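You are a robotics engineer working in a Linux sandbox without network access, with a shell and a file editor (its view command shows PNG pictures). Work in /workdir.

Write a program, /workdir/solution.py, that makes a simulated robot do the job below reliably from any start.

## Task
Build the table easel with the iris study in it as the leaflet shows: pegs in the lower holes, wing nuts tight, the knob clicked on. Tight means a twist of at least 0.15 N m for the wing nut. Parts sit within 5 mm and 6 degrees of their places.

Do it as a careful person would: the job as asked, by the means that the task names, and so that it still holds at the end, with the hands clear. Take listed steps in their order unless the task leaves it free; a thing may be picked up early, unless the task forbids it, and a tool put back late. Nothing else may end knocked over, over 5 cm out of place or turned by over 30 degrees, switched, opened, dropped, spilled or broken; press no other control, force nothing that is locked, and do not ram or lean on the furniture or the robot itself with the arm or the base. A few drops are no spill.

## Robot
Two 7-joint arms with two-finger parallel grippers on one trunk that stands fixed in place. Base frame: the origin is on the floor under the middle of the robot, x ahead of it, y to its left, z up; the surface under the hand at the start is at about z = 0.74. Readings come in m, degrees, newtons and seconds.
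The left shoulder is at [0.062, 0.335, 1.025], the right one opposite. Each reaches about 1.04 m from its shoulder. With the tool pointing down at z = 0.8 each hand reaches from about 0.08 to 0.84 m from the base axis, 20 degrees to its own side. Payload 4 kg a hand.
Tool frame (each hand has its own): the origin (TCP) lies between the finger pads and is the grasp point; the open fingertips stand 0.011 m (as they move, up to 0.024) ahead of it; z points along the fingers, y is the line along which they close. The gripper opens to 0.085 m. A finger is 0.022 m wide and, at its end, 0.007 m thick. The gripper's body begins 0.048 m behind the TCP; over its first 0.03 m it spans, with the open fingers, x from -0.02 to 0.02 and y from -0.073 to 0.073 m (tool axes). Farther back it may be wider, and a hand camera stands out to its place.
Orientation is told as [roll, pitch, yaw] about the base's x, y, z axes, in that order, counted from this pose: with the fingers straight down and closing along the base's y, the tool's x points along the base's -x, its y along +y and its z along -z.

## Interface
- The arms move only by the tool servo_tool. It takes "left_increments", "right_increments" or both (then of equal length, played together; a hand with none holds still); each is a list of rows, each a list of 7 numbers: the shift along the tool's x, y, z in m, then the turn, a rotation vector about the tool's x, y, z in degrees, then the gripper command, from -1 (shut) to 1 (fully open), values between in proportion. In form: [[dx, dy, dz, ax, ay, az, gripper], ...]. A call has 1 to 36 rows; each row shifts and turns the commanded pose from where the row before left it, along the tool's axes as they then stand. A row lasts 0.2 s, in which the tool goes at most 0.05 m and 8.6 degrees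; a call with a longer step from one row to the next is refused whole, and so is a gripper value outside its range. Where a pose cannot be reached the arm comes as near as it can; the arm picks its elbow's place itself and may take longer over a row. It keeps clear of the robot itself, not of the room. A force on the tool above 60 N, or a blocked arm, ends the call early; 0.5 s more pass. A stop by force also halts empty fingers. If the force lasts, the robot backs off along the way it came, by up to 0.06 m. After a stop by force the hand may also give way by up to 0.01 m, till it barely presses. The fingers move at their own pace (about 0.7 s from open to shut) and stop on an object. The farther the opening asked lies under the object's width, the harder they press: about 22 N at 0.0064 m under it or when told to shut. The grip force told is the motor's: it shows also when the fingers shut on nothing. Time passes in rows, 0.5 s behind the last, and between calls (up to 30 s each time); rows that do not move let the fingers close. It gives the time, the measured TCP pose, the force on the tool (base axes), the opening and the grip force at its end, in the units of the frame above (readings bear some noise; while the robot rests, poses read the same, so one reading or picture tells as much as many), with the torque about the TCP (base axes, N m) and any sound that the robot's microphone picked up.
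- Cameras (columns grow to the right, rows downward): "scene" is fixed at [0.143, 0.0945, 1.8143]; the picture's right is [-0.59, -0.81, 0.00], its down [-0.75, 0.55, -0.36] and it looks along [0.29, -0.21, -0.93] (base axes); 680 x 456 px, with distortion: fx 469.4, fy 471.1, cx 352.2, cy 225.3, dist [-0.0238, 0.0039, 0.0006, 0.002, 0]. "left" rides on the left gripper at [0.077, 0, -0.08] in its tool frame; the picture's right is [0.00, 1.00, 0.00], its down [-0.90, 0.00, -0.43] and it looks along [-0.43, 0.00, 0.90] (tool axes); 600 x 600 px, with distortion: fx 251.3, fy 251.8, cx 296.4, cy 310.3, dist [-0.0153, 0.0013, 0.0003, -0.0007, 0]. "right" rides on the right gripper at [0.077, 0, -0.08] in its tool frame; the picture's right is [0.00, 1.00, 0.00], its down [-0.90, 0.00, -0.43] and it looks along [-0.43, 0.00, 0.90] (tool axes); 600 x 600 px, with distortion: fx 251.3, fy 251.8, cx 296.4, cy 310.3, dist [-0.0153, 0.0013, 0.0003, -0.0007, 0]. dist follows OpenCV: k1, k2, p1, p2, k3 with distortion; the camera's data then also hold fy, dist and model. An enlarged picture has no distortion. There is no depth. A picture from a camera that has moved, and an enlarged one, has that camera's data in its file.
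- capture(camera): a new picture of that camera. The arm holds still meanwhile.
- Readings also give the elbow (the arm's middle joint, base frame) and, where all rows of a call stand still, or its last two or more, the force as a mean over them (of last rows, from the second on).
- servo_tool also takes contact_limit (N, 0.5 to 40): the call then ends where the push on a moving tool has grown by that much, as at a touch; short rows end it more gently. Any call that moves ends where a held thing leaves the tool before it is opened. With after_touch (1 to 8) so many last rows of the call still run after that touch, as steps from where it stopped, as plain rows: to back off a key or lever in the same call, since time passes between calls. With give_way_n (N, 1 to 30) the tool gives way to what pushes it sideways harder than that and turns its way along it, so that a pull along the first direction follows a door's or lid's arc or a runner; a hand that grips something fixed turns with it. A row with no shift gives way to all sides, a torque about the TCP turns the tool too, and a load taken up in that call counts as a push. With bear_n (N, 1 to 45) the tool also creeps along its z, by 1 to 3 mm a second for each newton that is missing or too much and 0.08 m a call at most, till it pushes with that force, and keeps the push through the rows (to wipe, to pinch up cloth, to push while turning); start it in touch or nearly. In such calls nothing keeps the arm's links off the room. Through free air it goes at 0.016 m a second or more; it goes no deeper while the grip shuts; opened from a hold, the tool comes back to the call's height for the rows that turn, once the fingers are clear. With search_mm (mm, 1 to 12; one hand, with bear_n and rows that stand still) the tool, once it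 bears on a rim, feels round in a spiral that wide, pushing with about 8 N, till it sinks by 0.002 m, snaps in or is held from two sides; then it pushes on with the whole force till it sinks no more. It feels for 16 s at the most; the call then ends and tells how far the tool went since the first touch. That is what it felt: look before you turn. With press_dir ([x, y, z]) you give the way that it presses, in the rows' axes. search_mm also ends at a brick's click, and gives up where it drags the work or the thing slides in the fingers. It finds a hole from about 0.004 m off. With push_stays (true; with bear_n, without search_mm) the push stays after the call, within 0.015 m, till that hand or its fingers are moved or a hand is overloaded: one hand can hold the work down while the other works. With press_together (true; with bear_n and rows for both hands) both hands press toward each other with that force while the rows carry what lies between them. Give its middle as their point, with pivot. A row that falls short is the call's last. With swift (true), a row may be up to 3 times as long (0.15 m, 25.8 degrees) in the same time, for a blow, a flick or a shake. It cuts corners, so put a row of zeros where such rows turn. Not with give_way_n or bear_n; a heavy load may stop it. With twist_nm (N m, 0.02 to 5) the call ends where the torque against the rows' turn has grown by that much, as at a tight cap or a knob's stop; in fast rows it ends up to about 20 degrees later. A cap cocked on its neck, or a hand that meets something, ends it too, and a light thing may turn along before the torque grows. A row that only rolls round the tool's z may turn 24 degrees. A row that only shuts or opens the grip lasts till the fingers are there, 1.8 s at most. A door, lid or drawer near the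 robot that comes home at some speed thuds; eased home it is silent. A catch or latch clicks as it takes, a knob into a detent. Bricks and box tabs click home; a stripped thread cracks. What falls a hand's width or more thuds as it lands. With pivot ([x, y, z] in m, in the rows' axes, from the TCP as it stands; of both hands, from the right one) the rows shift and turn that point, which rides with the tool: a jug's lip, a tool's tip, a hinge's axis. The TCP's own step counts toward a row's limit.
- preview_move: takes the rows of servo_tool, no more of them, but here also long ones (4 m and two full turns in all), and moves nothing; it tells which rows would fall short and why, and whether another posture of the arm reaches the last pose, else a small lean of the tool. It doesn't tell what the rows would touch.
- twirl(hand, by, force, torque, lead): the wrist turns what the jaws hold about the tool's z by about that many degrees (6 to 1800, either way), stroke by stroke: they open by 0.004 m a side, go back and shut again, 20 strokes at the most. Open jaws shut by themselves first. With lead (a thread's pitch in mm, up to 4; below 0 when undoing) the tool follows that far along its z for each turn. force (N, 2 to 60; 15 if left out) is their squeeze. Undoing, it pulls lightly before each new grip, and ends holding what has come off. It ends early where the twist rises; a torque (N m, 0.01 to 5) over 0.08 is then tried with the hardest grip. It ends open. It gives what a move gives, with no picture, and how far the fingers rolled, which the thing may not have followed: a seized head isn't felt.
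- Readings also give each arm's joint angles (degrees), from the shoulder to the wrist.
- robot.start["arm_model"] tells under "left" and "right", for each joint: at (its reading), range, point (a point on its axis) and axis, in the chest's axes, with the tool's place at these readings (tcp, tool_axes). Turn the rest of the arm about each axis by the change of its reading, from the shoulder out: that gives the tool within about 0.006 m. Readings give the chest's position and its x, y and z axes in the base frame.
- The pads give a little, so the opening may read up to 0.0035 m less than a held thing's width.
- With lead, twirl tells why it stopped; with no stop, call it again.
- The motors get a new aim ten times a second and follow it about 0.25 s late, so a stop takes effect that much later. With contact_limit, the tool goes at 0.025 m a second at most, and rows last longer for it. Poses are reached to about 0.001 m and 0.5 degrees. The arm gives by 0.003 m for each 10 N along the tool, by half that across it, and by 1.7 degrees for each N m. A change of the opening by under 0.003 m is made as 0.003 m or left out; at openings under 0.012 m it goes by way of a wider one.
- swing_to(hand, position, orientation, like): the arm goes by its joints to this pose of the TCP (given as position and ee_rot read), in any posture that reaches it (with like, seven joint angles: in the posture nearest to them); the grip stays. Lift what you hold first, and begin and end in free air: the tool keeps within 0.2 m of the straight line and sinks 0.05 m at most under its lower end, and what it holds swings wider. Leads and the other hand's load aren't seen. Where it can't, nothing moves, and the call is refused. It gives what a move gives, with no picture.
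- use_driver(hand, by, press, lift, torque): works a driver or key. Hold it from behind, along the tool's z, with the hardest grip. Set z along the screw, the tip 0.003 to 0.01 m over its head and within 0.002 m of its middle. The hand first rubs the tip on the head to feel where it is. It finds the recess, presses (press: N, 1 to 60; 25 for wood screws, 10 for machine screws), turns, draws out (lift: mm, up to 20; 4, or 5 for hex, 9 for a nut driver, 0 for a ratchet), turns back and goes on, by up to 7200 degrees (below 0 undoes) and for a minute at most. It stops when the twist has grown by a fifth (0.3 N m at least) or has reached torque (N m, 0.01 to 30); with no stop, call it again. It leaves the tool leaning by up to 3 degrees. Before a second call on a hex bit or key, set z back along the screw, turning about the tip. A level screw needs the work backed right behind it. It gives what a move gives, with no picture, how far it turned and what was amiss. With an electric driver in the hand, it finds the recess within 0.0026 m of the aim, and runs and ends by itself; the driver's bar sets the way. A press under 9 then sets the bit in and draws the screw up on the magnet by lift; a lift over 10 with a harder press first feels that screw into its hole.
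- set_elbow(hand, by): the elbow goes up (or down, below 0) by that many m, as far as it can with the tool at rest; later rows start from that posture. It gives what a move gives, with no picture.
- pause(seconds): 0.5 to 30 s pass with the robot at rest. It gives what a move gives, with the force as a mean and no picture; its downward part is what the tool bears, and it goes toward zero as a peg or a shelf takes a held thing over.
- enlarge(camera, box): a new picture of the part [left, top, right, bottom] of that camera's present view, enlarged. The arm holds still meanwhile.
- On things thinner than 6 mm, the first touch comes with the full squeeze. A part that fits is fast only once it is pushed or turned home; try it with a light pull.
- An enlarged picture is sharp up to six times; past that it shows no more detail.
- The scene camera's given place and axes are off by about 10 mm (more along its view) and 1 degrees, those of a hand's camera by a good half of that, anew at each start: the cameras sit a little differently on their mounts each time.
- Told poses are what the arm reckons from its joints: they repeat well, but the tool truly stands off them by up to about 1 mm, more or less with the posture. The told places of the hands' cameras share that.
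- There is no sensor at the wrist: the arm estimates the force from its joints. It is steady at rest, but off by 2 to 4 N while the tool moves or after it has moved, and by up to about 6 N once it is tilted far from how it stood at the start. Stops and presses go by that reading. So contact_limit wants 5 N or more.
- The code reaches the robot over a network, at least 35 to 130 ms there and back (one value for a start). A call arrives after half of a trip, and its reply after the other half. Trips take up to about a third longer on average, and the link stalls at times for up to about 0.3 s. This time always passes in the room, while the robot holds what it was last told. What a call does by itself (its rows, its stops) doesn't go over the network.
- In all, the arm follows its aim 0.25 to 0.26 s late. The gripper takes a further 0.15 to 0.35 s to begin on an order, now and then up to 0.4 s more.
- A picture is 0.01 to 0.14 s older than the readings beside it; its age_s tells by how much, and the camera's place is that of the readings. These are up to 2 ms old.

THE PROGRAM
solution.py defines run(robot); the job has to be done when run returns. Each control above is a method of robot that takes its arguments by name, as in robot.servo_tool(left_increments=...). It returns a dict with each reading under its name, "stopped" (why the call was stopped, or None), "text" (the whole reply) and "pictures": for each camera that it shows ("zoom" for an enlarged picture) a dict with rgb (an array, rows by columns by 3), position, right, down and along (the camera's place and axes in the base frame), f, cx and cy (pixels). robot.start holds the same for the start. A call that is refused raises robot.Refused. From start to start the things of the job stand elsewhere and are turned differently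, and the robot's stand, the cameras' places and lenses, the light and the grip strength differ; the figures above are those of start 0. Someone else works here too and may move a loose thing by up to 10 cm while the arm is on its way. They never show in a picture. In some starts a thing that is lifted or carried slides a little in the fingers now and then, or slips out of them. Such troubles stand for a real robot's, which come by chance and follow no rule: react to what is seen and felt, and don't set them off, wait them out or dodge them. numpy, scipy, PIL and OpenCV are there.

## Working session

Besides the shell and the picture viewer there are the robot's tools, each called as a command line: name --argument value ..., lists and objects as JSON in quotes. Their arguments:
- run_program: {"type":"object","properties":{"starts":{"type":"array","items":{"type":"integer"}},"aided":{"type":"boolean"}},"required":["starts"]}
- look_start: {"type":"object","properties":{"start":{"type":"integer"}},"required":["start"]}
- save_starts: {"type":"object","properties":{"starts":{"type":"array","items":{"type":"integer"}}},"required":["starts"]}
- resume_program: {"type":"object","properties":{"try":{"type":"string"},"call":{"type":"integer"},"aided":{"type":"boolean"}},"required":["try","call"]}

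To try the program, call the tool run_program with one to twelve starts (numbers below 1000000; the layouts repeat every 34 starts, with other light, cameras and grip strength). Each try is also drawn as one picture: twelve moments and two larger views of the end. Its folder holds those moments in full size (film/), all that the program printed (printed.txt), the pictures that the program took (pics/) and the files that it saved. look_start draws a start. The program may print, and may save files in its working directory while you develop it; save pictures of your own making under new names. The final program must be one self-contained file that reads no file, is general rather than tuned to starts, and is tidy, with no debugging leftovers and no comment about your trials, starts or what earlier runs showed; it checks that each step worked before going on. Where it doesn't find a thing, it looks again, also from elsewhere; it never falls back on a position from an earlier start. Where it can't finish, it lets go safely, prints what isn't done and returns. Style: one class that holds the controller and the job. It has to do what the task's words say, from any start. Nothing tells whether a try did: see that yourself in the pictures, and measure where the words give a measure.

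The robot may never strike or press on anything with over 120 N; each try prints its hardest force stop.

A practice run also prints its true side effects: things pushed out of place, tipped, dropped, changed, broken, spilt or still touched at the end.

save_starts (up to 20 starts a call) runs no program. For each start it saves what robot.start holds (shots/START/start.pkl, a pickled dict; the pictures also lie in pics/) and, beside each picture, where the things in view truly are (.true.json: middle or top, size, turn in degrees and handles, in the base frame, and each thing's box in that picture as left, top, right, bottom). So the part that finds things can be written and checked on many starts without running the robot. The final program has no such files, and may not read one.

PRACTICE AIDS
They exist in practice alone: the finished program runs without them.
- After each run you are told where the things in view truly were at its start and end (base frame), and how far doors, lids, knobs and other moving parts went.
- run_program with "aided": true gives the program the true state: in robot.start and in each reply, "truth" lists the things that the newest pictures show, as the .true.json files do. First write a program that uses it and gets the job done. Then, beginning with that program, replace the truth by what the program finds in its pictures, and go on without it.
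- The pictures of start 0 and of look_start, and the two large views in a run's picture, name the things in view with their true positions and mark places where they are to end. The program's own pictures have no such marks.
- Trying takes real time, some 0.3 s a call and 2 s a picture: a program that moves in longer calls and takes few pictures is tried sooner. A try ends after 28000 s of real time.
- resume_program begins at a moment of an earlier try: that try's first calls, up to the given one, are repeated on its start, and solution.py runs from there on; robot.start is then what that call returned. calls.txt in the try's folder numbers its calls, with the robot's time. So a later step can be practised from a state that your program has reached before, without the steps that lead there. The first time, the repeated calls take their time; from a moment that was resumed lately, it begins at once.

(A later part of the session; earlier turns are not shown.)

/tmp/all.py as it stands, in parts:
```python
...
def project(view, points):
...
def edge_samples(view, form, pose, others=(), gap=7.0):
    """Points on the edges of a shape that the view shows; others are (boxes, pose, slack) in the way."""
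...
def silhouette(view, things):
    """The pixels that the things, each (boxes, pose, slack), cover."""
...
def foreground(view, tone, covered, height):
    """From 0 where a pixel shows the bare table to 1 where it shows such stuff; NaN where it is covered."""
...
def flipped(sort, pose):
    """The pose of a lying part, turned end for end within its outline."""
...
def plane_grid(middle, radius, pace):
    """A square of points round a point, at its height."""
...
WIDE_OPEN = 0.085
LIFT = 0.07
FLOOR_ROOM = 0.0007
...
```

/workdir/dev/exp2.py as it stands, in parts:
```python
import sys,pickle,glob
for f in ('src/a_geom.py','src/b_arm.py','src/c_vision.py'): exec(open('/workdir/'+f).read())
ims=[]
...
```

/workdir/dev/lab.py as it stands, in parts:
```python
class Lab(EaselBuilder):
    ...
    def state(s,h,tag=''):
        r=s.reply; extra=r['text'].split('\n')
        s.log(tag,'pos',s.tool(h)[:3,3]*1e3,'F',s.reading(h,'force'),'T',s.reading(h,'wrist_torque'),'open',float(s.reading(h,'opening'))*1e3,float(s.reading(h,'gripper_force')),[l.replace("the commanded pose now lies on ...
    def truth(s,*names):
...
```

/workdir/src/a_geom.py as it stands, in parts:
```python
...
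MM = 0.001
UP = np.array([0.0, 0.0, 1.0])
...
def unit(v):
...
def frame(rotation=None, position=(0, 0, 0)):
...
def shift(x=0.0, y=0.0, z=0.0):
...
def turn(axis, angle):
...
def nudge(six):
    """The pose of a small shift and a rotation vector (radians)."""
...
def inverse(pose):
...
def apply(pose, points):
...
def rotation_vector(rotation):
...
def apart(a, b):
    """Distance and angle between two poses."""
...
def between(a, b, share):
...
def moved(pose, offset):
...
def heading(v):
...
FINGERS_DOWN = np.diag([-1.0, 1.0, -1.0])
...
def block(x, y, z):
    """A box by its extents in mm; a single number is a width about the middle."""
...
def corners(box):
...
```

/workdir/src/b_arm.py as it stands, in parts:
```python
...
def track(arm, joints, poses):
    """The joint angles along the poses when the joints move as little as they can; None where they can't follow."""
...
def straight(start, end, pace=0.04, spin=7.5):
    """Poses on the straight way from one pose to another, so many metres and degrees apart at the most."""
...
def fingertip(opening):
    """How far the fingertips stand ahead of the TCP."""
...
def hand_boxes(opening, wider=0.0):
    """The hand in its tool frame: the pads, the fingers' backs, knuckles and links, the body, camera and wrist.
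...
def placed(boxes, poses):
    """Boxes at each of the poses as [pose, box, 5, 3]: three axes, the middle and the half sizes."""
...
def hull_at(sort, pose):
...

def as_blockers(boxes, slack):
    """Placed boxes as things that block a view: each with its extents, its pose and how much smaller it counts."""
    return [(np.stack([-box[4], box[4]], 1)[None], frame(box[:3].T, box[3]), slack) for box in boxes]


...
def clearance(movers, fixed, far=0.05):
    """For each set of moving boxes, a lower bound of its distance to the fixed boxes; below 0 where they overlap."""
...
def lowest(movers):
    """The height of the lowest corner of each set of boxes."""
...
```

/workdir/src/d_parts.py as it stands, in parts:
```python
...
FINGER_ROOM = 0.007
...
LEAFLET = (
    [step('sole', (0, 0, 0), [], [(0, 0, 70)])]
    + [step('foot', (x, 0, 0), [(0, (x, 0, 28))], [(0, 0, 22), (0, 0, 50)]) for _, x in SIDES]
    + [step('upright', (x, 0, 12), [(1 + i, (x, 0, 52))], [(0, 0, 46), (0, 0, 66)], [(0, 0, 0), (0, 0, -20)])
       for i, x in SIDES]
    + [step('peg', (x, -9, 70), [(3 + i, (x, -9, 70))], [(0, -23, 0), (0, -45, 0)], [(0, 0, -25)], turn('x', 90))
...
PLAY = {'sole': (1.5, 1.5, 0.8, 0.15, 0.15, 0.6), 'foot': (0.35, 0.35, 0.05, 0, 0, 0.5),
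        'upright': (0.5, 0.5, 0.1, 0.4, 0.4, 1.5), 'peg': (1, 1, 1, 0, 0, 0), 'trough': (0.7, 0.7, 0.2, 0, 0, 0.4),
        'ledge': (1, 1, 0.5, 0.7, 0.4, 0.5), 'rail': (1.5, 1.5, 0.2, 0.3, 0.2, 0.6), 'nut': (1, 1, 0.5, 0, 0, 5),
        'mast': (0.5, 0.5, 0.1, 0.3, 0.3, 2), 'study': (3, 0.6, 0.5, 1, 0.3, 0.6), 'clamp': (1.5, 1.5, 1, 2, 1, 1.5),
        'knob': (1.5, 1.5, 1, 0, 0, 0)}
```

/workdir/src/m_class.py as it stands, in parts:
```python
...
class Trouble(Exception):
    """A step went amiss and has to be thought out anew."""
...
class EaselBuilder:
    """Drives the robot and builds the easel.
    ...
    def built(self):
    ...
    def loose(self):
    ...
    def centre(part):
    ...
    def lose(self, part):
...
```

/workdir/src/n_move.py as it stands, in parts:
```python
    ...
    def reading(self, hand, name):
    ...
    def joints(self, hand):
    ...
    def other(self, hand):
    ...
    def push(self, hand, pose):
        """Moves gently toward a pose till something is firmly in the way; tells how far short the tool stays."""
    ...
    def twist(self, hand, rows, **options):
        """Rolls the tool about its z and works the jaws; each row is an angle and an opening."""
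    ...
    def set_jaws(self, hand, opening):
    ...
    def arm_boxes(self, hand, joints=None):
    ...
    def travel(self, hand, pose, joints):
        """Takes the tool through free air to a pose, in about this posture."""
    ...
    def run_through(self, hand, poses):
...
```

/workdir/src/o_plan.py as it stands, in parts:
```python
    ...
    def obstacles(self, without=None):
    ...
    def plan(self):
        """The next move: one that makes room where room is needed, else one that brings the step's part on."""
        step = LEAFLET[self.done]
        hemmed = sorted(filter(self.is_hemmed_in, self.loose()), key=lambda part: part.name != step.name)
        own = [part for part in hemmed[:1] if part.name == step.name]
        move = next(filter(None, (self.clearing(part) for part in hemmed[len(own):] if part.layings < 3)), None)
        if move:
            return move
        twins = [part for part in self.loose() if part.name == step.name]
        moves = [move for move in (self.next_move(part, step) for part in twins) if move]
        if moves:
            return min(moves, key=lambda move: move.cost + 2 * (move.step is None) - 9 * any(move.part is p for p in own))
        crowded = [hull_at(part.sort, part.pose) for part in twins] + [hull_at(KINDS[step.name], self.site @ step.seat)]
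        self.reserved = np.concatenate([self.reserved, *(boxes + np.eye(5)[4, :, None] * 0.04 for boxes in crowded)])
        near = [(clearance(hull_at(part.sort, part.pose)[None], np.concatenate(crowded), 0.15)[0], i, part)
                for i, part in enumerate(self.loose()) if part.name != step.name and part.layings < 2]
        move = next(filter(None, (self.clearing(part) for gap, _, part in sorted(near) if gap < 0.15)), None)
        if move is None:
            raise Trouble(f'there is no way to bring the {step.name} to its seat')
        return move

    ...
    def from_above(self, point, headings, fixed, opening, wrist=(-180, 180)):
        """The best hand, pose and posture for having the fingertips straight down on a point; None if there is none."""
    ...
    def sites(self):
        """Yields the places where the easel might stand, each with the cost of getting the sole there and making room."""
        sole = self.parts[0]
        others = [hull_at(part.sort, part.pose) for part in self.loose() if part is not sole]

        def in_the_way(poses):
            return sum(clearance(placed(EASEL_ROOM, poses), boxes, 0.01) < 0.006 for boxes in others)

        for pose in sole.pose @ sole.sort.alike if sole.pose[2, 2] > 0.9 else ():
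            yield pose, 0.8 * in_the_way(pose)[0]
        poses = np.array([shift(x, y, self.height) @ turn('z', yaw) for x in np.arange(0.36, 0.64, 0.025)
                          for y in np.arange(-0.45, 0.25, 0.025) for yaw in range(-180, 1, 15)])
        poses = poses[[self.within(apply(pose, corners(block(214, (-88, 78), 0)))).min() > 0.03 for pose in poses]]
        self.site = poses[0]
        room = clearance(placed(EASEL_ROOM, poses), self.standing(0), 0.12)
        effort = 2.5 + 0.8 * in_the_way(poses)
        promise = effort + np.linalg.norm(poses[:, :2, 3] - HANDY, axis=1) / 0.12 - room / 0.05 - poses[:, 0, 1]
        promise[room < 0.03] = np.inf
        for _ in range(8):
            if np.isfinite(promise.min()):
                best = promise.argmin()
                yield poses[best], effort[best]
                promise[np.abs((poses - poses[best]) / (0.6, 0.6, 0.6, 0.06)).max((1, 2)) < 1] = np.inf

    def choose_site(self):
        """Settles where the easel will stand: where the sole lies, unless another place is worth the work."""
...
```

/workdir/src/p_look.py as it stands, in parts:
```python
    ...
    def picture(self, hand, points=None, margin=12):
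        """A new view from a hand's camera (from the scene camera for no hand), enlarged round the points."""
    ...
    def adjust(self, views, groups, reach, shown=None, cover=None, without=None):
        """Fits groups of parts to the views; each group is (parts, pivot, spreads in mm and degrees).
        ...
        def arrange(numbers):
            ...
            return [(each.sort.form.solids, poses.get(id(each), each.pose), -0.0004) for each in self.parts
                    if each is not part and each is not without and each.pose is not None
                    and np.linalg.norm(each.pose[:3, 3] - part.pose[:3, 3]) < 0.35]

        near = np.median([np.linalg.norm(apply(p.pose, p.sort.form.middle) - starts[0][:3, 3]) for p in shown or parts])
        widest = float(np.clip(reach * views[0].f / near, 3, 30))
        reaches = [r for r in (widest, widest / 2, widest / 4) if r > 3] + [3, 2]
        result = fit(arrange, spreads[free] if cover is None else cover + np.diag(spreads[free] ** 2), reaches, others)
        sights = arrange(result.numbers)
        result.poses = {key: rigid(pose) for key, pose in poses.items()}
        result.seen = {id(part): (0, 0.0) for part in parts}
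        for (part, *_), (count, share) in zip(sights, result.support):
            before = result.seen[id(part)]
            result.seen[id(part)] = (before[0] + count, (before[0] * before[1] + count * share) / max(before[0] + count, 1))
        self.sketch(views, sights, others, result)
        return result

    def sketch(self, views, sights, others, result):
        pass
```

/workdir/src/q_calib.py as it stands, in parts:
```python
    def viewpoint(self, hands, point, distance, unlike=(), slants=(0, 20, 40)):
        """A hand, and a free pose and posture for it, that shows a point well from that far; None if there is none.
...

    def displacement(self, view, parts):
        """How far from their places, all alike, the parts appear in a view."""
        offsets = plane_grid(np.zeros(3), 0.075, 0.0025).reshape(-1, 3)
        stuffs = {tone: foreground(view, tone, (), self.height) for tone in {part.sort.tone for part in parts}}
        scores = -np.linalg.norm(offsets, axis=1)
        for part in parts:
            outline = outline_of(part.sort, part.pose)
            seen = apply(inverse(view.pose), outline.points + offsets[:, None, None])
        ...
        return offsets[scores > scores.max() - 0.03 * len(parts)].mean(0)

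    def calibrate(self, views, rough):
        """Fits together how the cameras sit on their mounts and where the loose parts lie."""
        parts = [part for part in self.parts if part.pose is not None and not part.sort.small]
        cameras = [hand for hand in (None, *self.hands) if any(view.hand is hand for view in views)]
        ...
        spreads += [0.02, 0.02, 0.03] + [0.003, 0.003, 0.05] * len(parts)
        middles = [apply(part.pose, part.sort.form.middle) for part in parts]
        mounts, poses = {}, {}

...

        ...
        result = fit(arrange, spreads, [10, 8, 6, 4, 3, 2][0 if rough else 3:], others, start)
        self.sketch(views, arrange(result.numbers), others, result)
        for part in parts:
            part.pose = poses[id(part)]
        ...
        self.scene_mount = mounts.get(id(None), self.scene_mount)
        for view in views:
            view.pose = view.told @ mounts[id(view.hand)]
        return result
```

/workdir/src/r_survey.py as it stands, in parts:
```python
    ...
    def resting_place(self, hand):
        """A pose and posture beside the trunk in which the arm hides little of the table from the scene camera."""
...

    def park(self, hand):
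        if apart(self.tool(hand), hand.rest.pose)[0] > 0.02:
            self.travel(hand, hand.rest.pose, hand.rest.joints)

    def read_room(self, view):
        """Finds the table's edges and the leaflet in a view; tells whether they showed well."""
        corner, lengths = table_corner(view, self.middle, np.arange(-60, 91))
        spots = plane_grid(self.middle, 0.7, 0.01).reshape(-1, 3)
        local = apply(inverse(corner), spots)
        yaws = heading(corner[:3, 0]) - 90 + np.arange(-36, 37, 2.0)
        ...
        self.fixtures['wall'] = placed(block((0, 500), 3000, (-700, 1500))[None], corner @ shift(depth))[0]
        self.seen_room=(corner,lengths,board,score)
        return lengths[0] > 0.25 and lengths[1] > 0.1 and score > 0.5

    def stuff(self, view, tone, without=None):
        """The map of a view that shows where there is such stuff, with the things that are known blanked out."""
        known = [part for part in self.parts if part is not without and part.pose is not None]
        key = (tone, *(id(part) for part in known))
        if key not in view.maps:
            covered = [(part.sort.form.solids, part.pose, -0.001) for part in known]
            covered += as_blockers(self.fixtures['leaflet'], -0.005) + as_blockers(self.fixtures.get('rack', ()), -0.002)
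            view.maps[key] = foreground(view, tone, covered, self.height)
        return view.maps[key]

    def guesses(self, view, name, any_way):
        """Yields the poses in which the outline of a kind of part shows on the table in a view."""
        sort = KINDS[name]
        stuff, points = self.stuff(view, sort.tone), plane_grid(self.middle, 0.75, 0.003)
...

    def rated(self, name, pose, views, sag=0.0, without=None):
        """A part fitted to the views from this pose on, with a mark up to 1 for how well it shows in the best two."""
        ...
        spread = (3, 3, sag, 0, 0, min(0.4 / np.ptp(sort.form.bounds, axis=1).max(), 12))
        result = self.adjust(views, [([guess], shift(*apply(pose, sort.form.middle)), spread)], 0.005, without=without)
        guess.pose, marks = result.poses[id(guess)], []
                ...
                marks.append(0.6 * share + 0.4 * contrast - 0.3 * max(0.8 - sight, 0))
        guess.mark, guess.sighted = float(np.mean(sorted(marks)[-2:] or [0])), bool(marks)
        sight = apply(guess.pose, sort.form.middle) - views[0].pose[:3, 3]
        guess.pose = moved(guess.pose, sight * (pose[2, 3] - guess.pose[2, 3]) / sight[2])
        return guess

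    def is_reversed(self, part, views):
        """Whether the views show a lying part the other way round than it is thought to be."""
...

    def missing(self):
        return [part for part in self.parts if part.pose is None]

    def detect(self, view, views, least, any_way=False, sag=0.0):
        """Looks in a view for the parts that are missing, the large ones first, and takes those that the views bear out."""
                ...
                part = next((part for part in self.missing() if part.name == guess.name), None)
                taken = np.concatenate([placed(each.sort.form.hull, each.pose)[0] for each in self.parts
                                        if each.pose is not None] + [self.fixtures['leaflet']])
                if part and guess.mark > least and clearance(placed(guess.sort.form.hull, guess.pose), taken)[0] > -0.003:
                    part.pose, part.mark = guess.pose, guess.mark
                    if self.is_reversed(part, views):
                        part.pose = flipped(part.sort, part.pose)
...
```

```bash
cd /workdir; python3 - <<'E'
p='src/o_plan.py'; s=open(p).read()
s=s.replace("        self.site = poses[0]\n","")
s=s.replace("*(boxes + np.eye(5)[4, :, None] * 0.04 for boxes in crowded)])","grown(np.concatenate(crowded), 0.04)])")
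open(p,'w').write(s)
p='src/b_arm.py'; s=open(p).read()
s=s.replace('''def as_blockers(''','''def grown(boxes, by):
    boxes = boxes.copy()
    boxes[..., 4, :] += by
    return boxes


def as_blockers(''')
open(p,'w').write(s)

p='src/p_look.py'; s=open(p).read()
s=s.replace('''        self.sketch(views, sights, others, result)
        return result

    def sketch(self, views, sights, others, result):
        pass
''','''        return result

    def accept(self, result):
        """Takes over the poses that a fit has found."""
        for part in self.parts:
            part.pose = result.poses.get(id(part), part.pose)
        if self.done:
            self.site = self.parts[0].pose

    def refit(self, views, parts, pivot, spread, starts, reach):
        """Fits a rigid group of parts from where it is thought to be and from other starts, and keeps what fits best."""
        homes, best = [part.pose for part in parts], None
        for start in [np.eye(4), *starts]:
            for part, home in zip(parts, homes):
                part.pose = pivot @ start @ inverse(pivot) @ home
            result = self.adjust(views, [(parts, pivot @ start, spread)], reach)
            result.score = result.count * (result.share - 0.4)
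            if best is None or result.score > best.score + 3 + 0.1 * abs(best.score):
                best = result
        self.accept(best)
        return best
''')
open(p,'w').write(s)

p='src/q_calib.py'; s=open(p).read()
s=s.replace("        self.sketch(views, arrange(result.numbers), others, result)\n","        arrange(result.numbers)\n")
s=s.replace('''    def displacement(self''','''    def look_around(self, hands, point, distance, slants=((0, 20, 40),)):
        """Views of a point from above, one for each set of slants, each from another side."""
        views, poses = [], []
        for choice in slants:
            spot = self.viewpoint(hands, point, distance, poses, choice)
            if spot is None:
                continue
            poses.append(spot.pose)
            try:
                self.bring(spot.hand, spot.pose, spot.joints)
            except Trouble as trouble:
                print(f'A look is left out: {trouble}.')
                continue
            if spot.hand.opening < 0.06:
                self.set_jaws(spot.hand, WIDE_OPEN)
            camera = spot.pose @ spot.hand.camera
            views.append(self.picture(spot.hand, apply(camera, [(-0.7, -1.0, 1), (0.7, 0.4, 1)]), 0))
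        return views

    def displacement(self''')
s=s.replace("parts = [part for part in self.parts if part.pose is not None and not part.sort.small]","parts = [part for part in self.loose() if not part.sort.small]")
s=s.replace("middles = [apply(part.pose, part.sort.form.middle) for part in parts]","middles = [self.centre(part) for part in parts]")
s=s.replace('''        for view in views:
            view.pose = view.told @ mounts[id(view.hand)]
        return result''','''        for view in views:
            view.pose, view.maps = view.told @ mounts[id(view.hand)], {}
        return result''')
open(p,'w').write(s)

p='src/r_survey.py'; s=open(p).read()
s=s.replace('''    def park(self, hand):
        if apart(self.tool(hand), hand.rest.pose)[0] > 0.02:
            self.travel(hand, hand.rest.pose, hand.rest.joints)
''','''    def park(self, hand):
        if apart(self.tool(hand), hand.rest.pose)[0] > 0.02:
            self.travel(hand, hand.rest.pose, hand.rest.joints)

    def bring(self, hand, pose, joints):
        """Takes a hand to a pose over the table, with the other one out of the way."""
        self.park(self.other(hand))
        self.travel(hand, pose, joints)
''')
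s=s.replace("        self.seen_room=(corner,lengths,board,score)\n","")
old=s[s.index("    def stuff("):s.index("    def guesses")]
new='''    def stuff(self, view, tone, without=None):
        """The map of a view that shows where there is such stuff, with the things that are known blanked out."""
        if tone not in view.maps:
            view.maps[tone] = foreground(view, tone, as_blockers(self.fixtures['leaflet'], -0.005), self.height)
        covered = silhouette(view, as_blockers(self.fixtures.get('rack', ()), -0.002))
        for part in self.parts:
            if part is not without and part.pose is not None:
                if view.maps.get(id(part), [None])[0] is not part.pose:
                    view.maps[id(part)] = part.pose, silhouette(view, [(part.sort.form.solids, part.pose, -0.001)])
                covered |= view.maps[id(part)][1]
        return np.where(covered, np.nan, view.maps[tone])

'''
s=s.replace(old,new)
s=s.replace('''    def missing(self):
        return [part for part in self.parts if part.pose is None]

''','')
s=s.replace('''                taken = np.concatenate([placed(each.sort.form.hull, each.pose)[0] for each in self.parts
                                        if each.pose is not None] + [self.fixtures['leaflet']])
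                if part and guess.mark > least and clearance(placed(guess.sort.form.hull, guess.pose), taken)[0] > -0.003:
                    part.pose, part.mark = guess.pose, guess.mark
''','''                taken = np.concatenate([hull_at(each.sort, each.pose) for each in self.parts
                                        if each.pose is not None] + [self.fixtures['leaflet']])
                if part and guess.mark > least and clearance(placed(guess.sort.form.hull, guess.pose), taken)[0] > -0.003:
                    part.pose, part.last = guess.pose, None
''')
s=s.replace("shift(*apply(pose, sort.form.middle)), spread)], 0.005","shift(*self.centre(guess)), spread)], 0.005")
s=s.replace("sight = apply(guess.pose, sort.form.middle) - views[0]","sight = self.centre(guess) - views[0]")
s+='''
    def find_room(self):
        """Looks till the table's edges and the leaflet show well, and returns the view that shows them."""
        for hand in (None, None, *self.hands):
            spot = hand and self.viewpoint([hand], self.middle, 0.5, (), (20, 40))
            if spot:
                self.bring(hand, spot.pose, spot.joints)
            view = self.picture(hand)
            if self.read_room(view):
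                return view
        raise Trouble('the table and the leaflet cannot be made out')

    def survey(self):
        """Finds the table, the leaflet and the parts, and how the cameras sit on their mounts."""
        self.fixtures['unseen'] = placed(block((250, 1500), 3000, (0, 940))[None], np.eye(4))[0]
        for hand in self.hands:
            hand.rest = self.resting_place(hand)
        for hand in self.hands:
            self.park(hand)
        overview = self.find_room()
        self.fixtures['unseen'] = placed(block((250, 1500), 3000, (0, 880))[None], np.eye(4))[0]
        tiles = [self.picture(None, apply(self.table.pose @ shift(0.22, y), corners(block(480, 420, (0, 50)))))
                 for y in (-0.17, -0.42, -0.67)]
        views = []
        for hand in self.hands:
            out = (self.middle - hand.arm.shoulder) * (1, 1, 0)
            point = self.middle - unit(out) * max(np.linalg.norm(out) - 0.58, 0)
            views += self.look_around([hand], point, 0.33, ((0, 20), (0, 20), (40,)))
        for view in views:
            if sum(not part.sort.small for part in self.loose()) < 4:
                self.detect(view, [view], 0.7, sag=8)
        if sum(not part.sort.small for part in self.loose()) < 3:
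            raise Trouble('too few parts are in sight')
        self.calibrate(views + tiles, True)
        for part in self.loose():
            self.lose(part)
        self.fixtures.pop('rack', None)
        overview.pose = overview.told @ (overview.hand.mount if overview.hand else self.scene_mount)
        self.read_room(overview)
        for least, view in itertools.product((0.75, 0.65), tiles + views):
            self.detect(view, views + tiles, least)
        self.calibrate(views + tiles, False)
        self.search()
        del self.fixtures['unseen']

    def outlooks(self, near):
        """Yields views from one place after another, first of the table round a point and then of all the rest."""
        for hand in self.hands:
            if apart(self.tool(hand), hand.rest.pose)[0] > 0.02:
                yield self.picture(hand)
        for hand in self.hands:
            self.park(hand)
        yield self.picture(None, near + corners(block(400, 400, (0, 50))))
        yield from self.look_around(self.hands, near, 0.3, ((0, 20), (20, 40)))
        points = apply(self.table.pose, [(x, y, 0) for x in (0.12, 0.36) for y in np.arange(-0.12, -1.0, -0.22)])
        points = sorted(points, key=lambda point: np.linalg.norm(point - near))
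        for hand in self.hands:
            self.park(hand)
        for point in points:
            yield self.picture(None, point + corners(block(340, 340, (0, 50))))
        for point in points:
            yield from self.look_around(self.hands, point, 0.3)

    def search(self):
        """Looks for the missing parts, in whatever way they may lie."""
        if not self.missing():
            return
        near = next((part.last for part in self.missing() if part.last is not None), self.middle)
        views = []
        for view in self.outlooks(np.array([*near[:2], self.height])):
            views = [view, *views[:3]]
            self.detect(view, views, 0.72 if len(views) < 4 else 0.66, any_way=True)
            if not self.missing():
                return
        for part in self.missing():
            part.last = None

    def verify(self, view, parts, least):
        """Takes the loose parts that a view should show and doesn't for lost, and measures those seen from close by."""
        for part in parts:
            guess = self.rated(part.name, part.pose, [view], without=part)
            if guess.sighted and guess.mark < least:
                self.lose(part)
            elif view.hand and (guess.mark > 0.65 or not guess.sighted and guess.share > 0.7):
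                part.pose = guess.pose

    def look_over(self, hand, part):
        """Measures a lying part and its neighbours from close by, and makes sure that it is still there."""
        view = self.picture(hand, apply(part.pose, corners(part.sort.form.bounds + (-0.025, 0.025))))
        near = [each for each in self.loose() if each is not part
                and clearance(hull_at(each.sort, each.pose)[None], hull_at(part.sort, part.pose))[0] < 0.04]
        guess = self.rated(part.name, part.pose, [view], without=part)
        if (guess.mark if guess.sighted else guess.share) < 0.5:
            self.lose(part)
            raise Trouble(f'the {part.name} is not where it was')
        part.pose = guess.pose
        if self.is_reversed(part, [view]):
            part.pose = flipped(part.sort, part.pose)
            raise Trouble(f'the {part.name} lies the other way round')
        self.verify(view, near, 0.35)

    def glance(self):
        """Makes sure with the scene camera that nobody has moved a loose part."""
        parts = self.loose()
        points = np.concatenate([apply(part.pose, corners(part.sort.form.bounds)) for part in parts])
        self.verify(self.picture(None, points), parts, 0.3)
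        if len(self.loose()) < len(parts):
            raise Trouble('a part is not where it was')
'''
s=s.replace("        guess.mark, guess.sighted = float(np.mean(sorted(marks)[-2:] or [0])), bool(marks)\n",
"        guess.mark, guess.sighted, guess.share = float(np.mean(sorted(marks)[-2:] or [0])), bool(marks), result.share\n")
open(p,'w').write(s)
E
cat > src/s_handle.py <<'E'

    # ------------------------------------------------------------ taking parts and laying them down

    def pick(self, move):
        """Takes a part from the table and lifts it."""
        hand, part, opening = move.hand, move.part, min(move.width + FINGER_ROOM, WIDE_OPEN)
        self.park(self.other(hand))
        hand.opening = min(hand.opening, opening)
        planned = part.pose @ move.tool
        self.travel(hand, moved(planned, LIFT * UP), move.pick)
        self.look_over(hand, part)
        self.glance()
        tool = part.pose @ move.tool
        way = [moved(tool, height * UP) for height in (0.05, 0.03, 0.015, 0.0)]
        gap = clearance(placed(hand_boxes(move.width, FINGER_ROOM), way), self.obstacles(part)).min()
        if gap < -0.0007 or track(hand.arm, self.joints(hand), way) is None:
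            raise Trouble(f'the {part.name} has to be taken in another way')
        part.shunned.append((hand, move.tool))
        hand.opening, hand.escape = opening, [way[1], hand.aim]
        self.run_through(hand, [hand.aim, *straight(hand.aim, way[0], 0.02), *straight(way[0], way[1], 0.007)])
        if self.push(hand, tool) > 0.003:
            raise Trouble(f'the fingers met something on their way to the {part.name}')
        self.set_jaws(hand, 0.0)
        if not -0.0035 < self.reading(hand, 'opening') - move.width < 0.002:
            self.set_jaws(hand, opening)
            self.lose(part)
            raise Trouble(f'the {part.name} did not come between the fingers')
        slip = inverse(self.tool(hand)) @ part.pose @ move.tool
        hand.hold = nudge((slip[0, 3], 0, slip[2, 3], 0, rotation_vector(slip[:3, :3])[1], 0)) @ inverse(move.tool)
        hand.load, hand.width = part, move.width
        hand.origin = Record(pose=part.pose, tool=tool, joints=move.pick)
        lifted = [moved(hand.aim, height * UP) for height in (0.004, 0.01, 0.025, 0.045, LIFT)]
        self.run_through(hand, lifted)
        hand.escape = []

    def check_hold(self, hand, around=np.zeros((0, 3))):
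        """Measures anew how a part sits in the fingers, where it may have slid; returns the view if it can be made out."""
        part = hand.load
        view = self.picture(hand, np.vstack([apply(self.tool(hand) @ hand.hold, corners(part.sort.form.bounds)), around]), 20)
        part.pose = view.tool @ hand.hold
        pace = min(np.ptp(part.sort.form.bounds, axis=1).max() / 8, 0.008)
        starts = [start for side in (-1, 1) for start in (shift(x=side * pace), shift(z=side * pace), turn('y', side * 7))]
        pads = view.tool @ shift(0, 0, fingertip(hand.width) - 0.008)
        result = self.refit([view], [part], pads, (3, 0.4, 3, 0.4, 4, 0.4), starts, 0.6 * pace)
        if result.count > 8 and result.share < 0.45:
            return None
        hand.hold = inverse(view.tool) @ part.pose
        return view

    def let_go(self, hand, way_out):
        part, hand.load = hand.load, None
        part.pose, hand.escape = self.tool(hand) @ hand.hold, [moved(hand.aim, way_out)]
        self.set_jaws(hand, hand.width + FINGER_ROOM)
        self.run_through(hand, [moved(hand.aim, way_out * share) for share in (0.06, 0.15, 0.3, 0.5, 0.75, 1)])
        hand.escape = []

    def lay(self, hand, goal, grasp, joints):
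        """Sets the held part down on the table."""
        part = hand.load
        self.travel(hand, moved(goal @ grasp, LIFT * UP), joints)
        tool = goal @ inverse(hand.hold) if self.check_hold(hand) else goal @ grasp
        if apart(tool, goal @ grasp)[1] > 15 or track(hand.arm, self.joints(hand), straight(hand.aim, tool)) is None:
            tool = goal @ grasp
        spare = min(lowest(placed(hand_boxes(hand.width), tool))[0] - FLOOR_ROOM,
                    lowest(placed(part.sort.form.hull, tool @ hand.hold))[0] + 0.001) - self.height
        tool, hand.escape = moved(tool, -min(spare, 0.001) * UP), [hand.aim]
        above = moved(tool, 0.05 * UP)
        self.run_through(hand, straight(hand.aim, above) + straight(above, moved(tool, 0.02 * UP), 0.015))
        self.push(hand, tool)
        self.let_go(hand, LIFT * UP)
        drift = self.centre(part) - apply(goal, part.sort.form.middle)
        part.pose, part.layings, part.shunned = moved(goal, drift * (1, 1, 0)), part.layings + 1, []
        self.look_over(hand, part)

    # ------------------------------------------------------------ seating a part

    def level(self):
        """Draws the measured easel toward its true form, standing flat on the table."""
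        flat = shift(*self.site[:2, 3], self.height) @ turn('z', heading(self.site[:3, 0]))
        for part, step in zip(self.built(), LEAFLET):
            local = inverse(self.site) @ part.pose
            part.pose = flat @ (local if part.name == 'nut' else between(step.seat, local, 0.5))
        self.site, self.cover = flat, None

    def target(self, step):
        """The easel's frame as the parts that take a step's part tell it."""
        frames = [self.parts[number].pose @ inverse(LEAFLET[number].seat) for number, _ in step.mates]
        if len(frames) == 1:
            return frames[0]
        points = [apply(each, point) for each, (_, point) in zip(frames, step.mates)]
        middle = np.mean([point for _, point in step.mates], 0)
        return shift(*np.mean(points, 0)) @ turn('z', heading(points[1] - points[0])) @ shift(*-middle)

    def before_seat(self, move, offset):
        """The tool's pose with the held part at an offset from its seat."""
        return self.target(move.step) @ shift(*offset) @ move.step.seat @ move.turn @ inverse(move.hand.hold)

    def entries(self, step):
        """Points round the places where a step's part enters the easel."""
        return np.concatenate([apply(self.site, point + corners(block(60, 60, 60))) for _, point in step.mates])

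    def easel_groups(self):
        return [(self.built(), self.site, PLAY['sole'])] + [
            ([part], part.pose @ shift(0, 0, 0.02 * (part.name in ('upright', 'mast'))), PLAY[part.name])
            for part in self.built()[1:]]

    def measure(self, move):
        """Measures the held part and the easel in one picture, adding to what the last pictures told."""
        hand, part = move.hand, move.part
        points = apply(self.tool(hand) @ hand.hold, corners(part.sort.form.bounds))
        tall = np.ptp(points[:, 2]) > 0.1
        view = self.picture(hand, np.vstack([self.entries(move.step), points[:0] if tall else points]))
        part.pose = view.tool @ hand.hold
        groups = [([part], view.tool, (1.5, 0.4, 1.5, 0.4, 2, 0.4))] + self.easel_groups()
        if self.cover is not None:
            groups = [(members, pivot, np.multiply(spread, 0.15 if k else 0.4)) for k, (members, pivot, spread) in enumerate(groups)]
        result = self.adjust([view], groups, 0.003, cover=self.cover)
        self.accept(result)
        self.cover, hand.hold = result.cover, inverse(view.tool) @ part.pose
        return result

    def across(self, step):
        """The two directions across a part's way into its seat, and the direction out of it."""
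        out = self.site[:3, :3] @ unit(step.leads[0])
        return np.array([self.site[:3, 0], np.cross(out, self.site[:3, 0])]), out

    def insight(self, move, tool):
        """For each part that takes the held one, how much a picture from this pose would tell of its place."""
        hand, step = move.hand, move.step
        view = Record(**{**vars(hand.lens), 'pose': tool @ hand.camera @ hand.mount,
                         'blockers': [(hand_boxes(hand.width)[:9], tool, 0.0),
                                      (move.part.sort.form.solids, tool @ hand.hold, -0.001)]})
        tables = []
        for number, point in step.mates:
            mate = self.parts[number]
            others = [(part.sort.form.solids, part.pose, -0.0004) for part in self.built() if part is not mate]
            samples = edge_samples(view, mate.sort.form, mate.pose, others, 3)
            points = apply(mate.pose, samples.points)
            near = np.linalg.norm(points - apply(self.site, point), axis=1) < 0.045
            rows = np.array([((project(view, points + MM * side) - samples.uv) * samples.normal).sum(1)[near]
                             for side in self.across(step)[0]])
            tables.append(rows @ rows.T)
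        return np.array(tables)

    def peek(self, move):
        """Where the held part hides the places it has to enter, looks at them from beside."""
        hand, step = move.hand, move.step
        known = self.insight(move, hand.aim)

        def doubt(tables):
            return (1 / (1 + np.linalg.eigvalsh(tables))).sum()

        if np.linalg.eigvalsh(known).min() > 6:
            return
        outer = self.before_seat(move, step.leads[-1])
        self.run_through(hand, straight(hand.aim, outer, 0.015))
        fixed = np.concatenate([self.obstacles(move.part), self.arm_boxes(self.other(hand))])
        choices = []
        for x, y in itertools.product((-0.14, -0.07, 0, 0.07, 0.14), (-0.06, 0, 0.06)):
            pose = moved(outer, self.site[:3, :3] @ (x, y, 0))
            way = straight(outer, pose, 0.01)
            path = track(hand.arm, self.joints(hand), way[3::4] + way[-1:])
            boxes = np.concatenate([placed(hand_boxes(hand.width), way), placed(move.part.sort.form.hull, way @ hand.hold)], 1)
            if path is not None and path[:, 3].min() > 15 and clearance(boxes, fixed).min() > 0.01:
                choices.append((pose, self.insight(move, pose)))
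        for _ in range(2):
            pose, tables = min(choices, key=lambda choice: doubt(known + choice[1]), default=(outer, 0))
            if np.linalg.eigvalsh(known).min() > 6 or doubt(known + tables) > 0.7 * doubt(known):
                break
            self.run_through(hand, straight(hand.aim, outer, 0.03) + straight(outer, pose, 0.03))
            hand.escape, known = [outer], known + tables
            self.measure(move)
        self.run_through(hand, straight(hand.aim, self.before_seat(move, step.leads[-1]), 0.03))

    def approach(self, move):
        """Brings the held part before its seat, and measures both."""
        hand, step = move.hand, move.step
        lead = self.site[:3, :3] @ step.leads[-1]
        self.travel(hand, moved(move.goal @ move.tool, lead), move.place)
        self.level()
        view = self.check_hold(hand, self.entries(step))
        if view is None:
            raise Trouble(f'the {move.part.name} sits askew in the fingers')
        result = self.refit([view], self.built(), self.site, (3, 3, 1, 0, 0, 1.5), [], 0.006)
        if result.count > 20 and result.share < 0.5:
            raise Trouble('the easel is not where it was')
        self.level()
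        way = [self.before_seat(move, offset) for offset in (*step.leads[::-1], (0, 0, 0))]
        if (clearance(placed(hand_boxes(hand.width), way), self.obstacles(move.part)).min() < -0.002
                or track(hand.arm, self.joints(hand), way) is None):
            raise Trouble(f'the {move.part.name} cannot be seated as it sits in the fingers')
        hand.escape = [way[0]]
        self.run_through(hand, straight(hand.aim, way[0], 0.01) + straight(way[0], way[1], 0.01))
        self.measure(move)
        self.peek(move)
        self.run_through(hand, straight(hand.aim, self.before_seat(move, step.leads[0]), 0.01))

    def insert(self, move):
        """Pushes the held part gently into its seat; where it catches, tries the likeliest place beside."""
        hand, step = move.hand, move.step
        sides, out = self.across(step)
        offsets = plane_grid(np.zeros(3), 0.00251, 0.0001)[..., :2]
        belief = (1 + (offsets ** 2).sum(2) / 0.00087 ** 2) ** -2.5
        self.measure(move)
        for attempt in range(10):
            chance = ndimage.gaussian_filter(ndimage.uniform_filter(belief, 11), 2.5)
            seat = self.before_seat(move, (0, 0, 0))
            aim, gap = moved(seat, offsets.reshape(-1, 2)[chance.argmax()] @ sides), (self.tool(hand) - seat)[:3, 3] @ out
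            hand.escape = [self.before_seat(move, offset) for offset in step.leads]
            for _ in range(1 if attempt else 2):
                self.run_through(hand, [moved(aim, out * (gap + more * MM)) for more in (5, 5, 2, -1)])
            self.run_through(hand, [moved(aim, out * (gap + 0.003))] * 2)
            self.push(hand, moved(aim, -out * (0.001 if step.name == 'peg' else 0.002)))
            off = (self.tool(hand) - seat)[:3, 3]
            if off @ out > 0.0025:
                belief *= 1 - 0.85 / (1 + np.exp((np.abs(offsets - sides @ off).max(2) - 0.0005) / 0.0001))
                self.run_through(hand, [moved(hand.aim, 0.005 * out)])
            self.measure(move)
            if max(off @ out, (self.tool(hand) - self.before_seat(move, (0, 0, 0)))[:3, 3] @ out - 0.001) < 0.0025:
                return
        raise Trouble(f'the {move.part.name} does not go into its seat')

    def enter(self, part):
        """Counts a part as built in."""
        number = self.number(part)
        self.parts[number], self.parts[self.done] = self.parts[self.done], part
        seat = self.site @ LEAFLET[self.done].seat
        if part.name != 'nut':
            part.pose = min(part.pose @ part.sort.alike, key=lambda pose: apart(pose, seat)[1])
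        part.shunned = []
        self.done += 1

    def seat(self, move):
        hand, part = move.hand, move.part
        self.approach(move)
        self.insert(move)
        self.let_go(hand, move.exit)
        self.enter(part)
        if not self.is_seated([self.picture(hand, apply(part.pose, corners(part.sort.form.bounds + (-0.03, 0.03))))]):
            raise Trouble(f'the {part.name} is not seen in its seat')

    def is_seated(self, views):
        """Measures the easel in the views; tells whether nothing speaks against its last part being in its seat."""
        part, step = self.built()[-1], LEAFLET[self.done - 1]
        result = self.adjust(views, self.easel_groups(), 0.003)
        count, share = result.seen[id(part)]
        if count >= 12 and share < 0.4:
            return False
        self.accept(result)
        return np.linalg.norm((part.pose - self.site @ step.seat)[:2, 3]) < 0.005

    # ------------------------------------------------------------ making fast

    def see_from_above(self, hand, part, heading_doubt):
        """Measures the easel and a part on its top; returns the part's height in the easel."""
        view = self.picture(hand, apply(part.pose, corners(block(70, 70, (-20, 30)))))
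        groups = [([part], part.pose, (0.7, 0.7, 1.5, 0, 0, heading_doubt)), (self.built(), self.site, (1.5, 1.5, 0.5, 0, 0, 0.5))]
        result = self.adjust([view], groups, 0.003)
        if result.seen[id(part)][1] < 0.35:
            raise Trouble(f'the {part.name} is not seen in its seat')
        self.accept(result)
        return (inverse(self.site) @ part.pose)[2, 3]

    def tighten(self, nut):
        """Turns a wing nut down with the pads as paddles, half a turn a stroke, till the twist is well over what is asked."""
        def spot():
            return np.array([*nut.pose[:2, 3], self.site[2, 3] + PADDLE_HEIGHT])

        def centred():
            """The pose straight over the nut, with the tool's heading as it is."""
            return shift(*spot()) @ turn('z', heading(-hand.aim[:3, 0])) @ frame(FINGERS_DOWN) @ shift(0, 0, -fingertip(0.01))

        wings = heading(nut.pose[:3, 0])
        stand = self.from_above(spot(), (wings, wings + 180), self.obstacles(nut), CLEAR_OF_WINGS, (-140, 45))
        if stand is None:
            raise Trouble('the nut is out of reach from above')
        hand = stand.hand
        self.bring(hand, moved(stand.pose, 0.025 * UP), stand.joints)
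        self.set_jaws(hand, CLEAR_OF_WINGS)
        self.see_from_above(hand, nut, 8)
        hand.escape = [hand.aim]
        self.run_through(hand, [moved(centred(), 0.018 * UP)])
        if self.push(hand, centred()) > 0.003:
            raise Trouble('the fingers met something beside the nut')
        self.set_jaws(hand, PADDLE_OPENING)
        strokes = wary = 0
        for _ in range(120):
            if self.joints(hand)[6] > (150 if wary else 80):
                strokes += 1
                nut.pose = (shift(*nut.pose[:2, 3], max(nut.pose[2, 3] - 0.0005, self.site[2, 3] + TIGHT_HEIGHT))
                            @ turn('z', heading(hand.aim[:3, 0]) + 32))
                back = [(0, CLEAR_OF_WINGS)] + [(-22.5, CLEAR_OF_WINGS)] * 8
                if strokes % 4 == 1:
                    self.twist(hand, back)
                    self.see_from_above(hand, nut, 10)
                    self.run_through(hand, [moved(centred(), 0.003 * UP), centred()])
                    back = []
                self.twist(hand, back + [(0, PADDLE_OPENING)])
            if wary:
                stopped = self.twist(hand, [(5, PADDLE_OPENING), (0, PADDLE_OPENING)])
            else:
                way = 90 - self.joints(hand)[6]
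                rows = int(way / 20) + 1
                stopped = self.twist(hand, [(way / rows, PADDLE_OPENING)] * rows, twist_nm=0.25)
            squeeze = self.reading(hand, 'gripper_force')
            if squeeze > TIGHT_SQUEEZE or strokes > 20:
                break
            if stopped:
                self.run_through(hand, [centred()])
            wary = 9 if stopped or squeeze > 1.4 else max(wary - 1, 0)
        nut.pose = shift(*nut.pose[:2, 3], self.site[2, 3] + TIGHT_HEIGHT) @ turn('z', heading(hand.aim[:3, 0]) + 38)
        self.set_jaws(hand, CLEAR_OF_WINGS)
        self.run_through(hand, straight(hand.aim, moved(hand.aim, 0.03 * UP), 0.01))
        hand.escape = []
        if self.see_from_above(hand, nut, 12) > TIGHT_HEIGHT + 0.002 or squeeze <= TIGHT_SQUEEZE:
            raise Trouble('the nut is not tight yet')
        nut.fast = True

    def click_on(self, knob):
        """Presses the knob down with the shut fingertips till it clicks."""
        def spot():
            return apply(knob.pose, (0, 0, knob.sort.form.bounds[2, 1]))

        stand = self.from_above(spot(), range(0, 360, 15), self.obstacles(knob), 0.0)
        if stand is None:
            raise Trouble('the knob is out of reach from above')
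        hand, planned = stand.hand, spot()
        self.bring(hand, moved(stand.pose, 0.025 * UP), stand.joints)
        self.see_from_above(hand, knob, 0)
        self.set_jaws(hand, 0.0)
        pose, hand.escape = moved(stand.pose, spot() - planned), [hand.aim]
        self.run_through(hand, [moved(pose, height * UP) for height in (0.02, 0.012, 0.005)])
        self.push(hand, moved(pose, -0.002 * UP))
        for _ in range(14):
            if self.clicked or self.reading(hand, 'force')[2] > 32:
                break
            self.run_through(hand, [moved(hand.aim, -0.0015 * UP)] * 3)
        pressed = self.reading(hand, 'force')[2] > 32
        self.run_through(hand, straight(hand.aim, hand.escape[0], 0.01))
        hand.escape = []
        self.set_jaws(hand, CLEAR_OF_WINGS)
        self.see_from_above(hand, knob, 0)
        if not self.clicked and not pressed:
            raise Trouble('the knob has not clicked')
        knob.fast = True
E
cat > src/t_job.py <<'E'

    # ------------------------------------------------------------ the job

    def advance(self):
        """Does the next thing that brings the easel on."""
        if self.done and not self.built()[-1].fast:
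            part = self.built()[-1]
            return self.tighten(part) if part.name == 'nut' else self.click_on(part)
        name = LEAFLET[self.done].name
        if any(part.last is not None for part in self.missing()) or all(part.name != name for part in self.loose()):
            self.search()
        if all(part.name != name for part in self.loose()):
            raise Trouble(f'the {name} is not to be found')
        if self.site is None:
            return self.choose_site()
        move = self.plan()
        self.pick(move)
        if move.step and self.done:
            self.clicked = False
            return self.seat(move)
        self.lay(move.hand, move.goal, move.tool, move.place)
        if move.step:
            self.enter(move.part)
            self.site = move.part.pose

    def back_off(self):
        """Draws the hands out of where they are, and lays what they hold back where it came from."""
        for hand in self.hands:
            way, hand.escape = hand.escape, []
            if hand.load is None and way:
                self.set_jaws(hand, max(hand.opening, CLEAR_OF_WINGS * (hand.opening == PADDLE_OPENING)))
            for pose in way:
                self.push(hand, pose)
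            if hand.load is not None:
                origin = hand.origin
                self.lay(hand, origin.pose, inverse(origin.pose) @ origin.tool, origin.joints)

    def review(self):
        """Looks at the easel from two sides, and takes a last part that is not in its seat for lost."""
        height = max(self.centre(part)[2] for part in self.built())
        views = self.look_around(self.hands, np.array([*self.site[:2, 3], (height + self.height) / 2]), 0.3, [(20, 40)] * 2)
        starts = [shift(x, y) @ turn('z', yaw) for x, y, yaw in itertools.product((-0.01, 0.01), (-0.01, 0.01), (-4, 4))]
        if not views:
            return
        if self.refit(views, self.built(), self.site, (5, 5, 1, 0, 0, 3), starts, 0.008).share < 0.5 and self.done == 1:
            self.lose(self.parts[0])
            self.site, self.done = None, 0
        elif not self.is_seated(views):
            self.lose(self.built()[-1])
            self.done -= 1

    def is_finished(self):
        return self.done == len(LEAFLET) and self.parts[-1].fast

    def build(self):
        """Builds the easel; after a trouble it backs off, looks again and goes on."""
        troubles, tasks = [0] * (len(LEAFLET) + 1), [self.survey]
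        while (tasks or not self.is_finished()) and max(troubles) < 10:
            task = tasks.pop(0) if tasks else self.advance
            try:
                task()
            except Trouble as trouble:
                print(f'Step {self.done + 1}: {trouble}.')
                troubles[self.done] += 1
                tasks = [self.back_off] + [self.survey] * ('unseen' in self.fixtures)
                tasks += [self.review] * bool(self.done and trouble.at_easel)

    def finish(self):
        """Lets go of everything, clears the hands away and tells what is not done."""
        for task in (self.back_off, self.back_off, *(lambda hand=hand: self.park(hand) for hand in self.hands)):
            try:
                task()
            except Trouble as trouble:
                print(f'While clearing away: {trouble}.')
        undone = [part.name for number, part in enumerate(self.parts) if number >= self.done or not part.fast]
        print('Not done: ' + ', '.join(undone) + '.' if undone else 'The easel is built.')


def run(robot):
    builder = EaselBuilder(robot)
    try:
        builder.build()
    finally:
        builder.finish()
E
```

```text
(no output)
```

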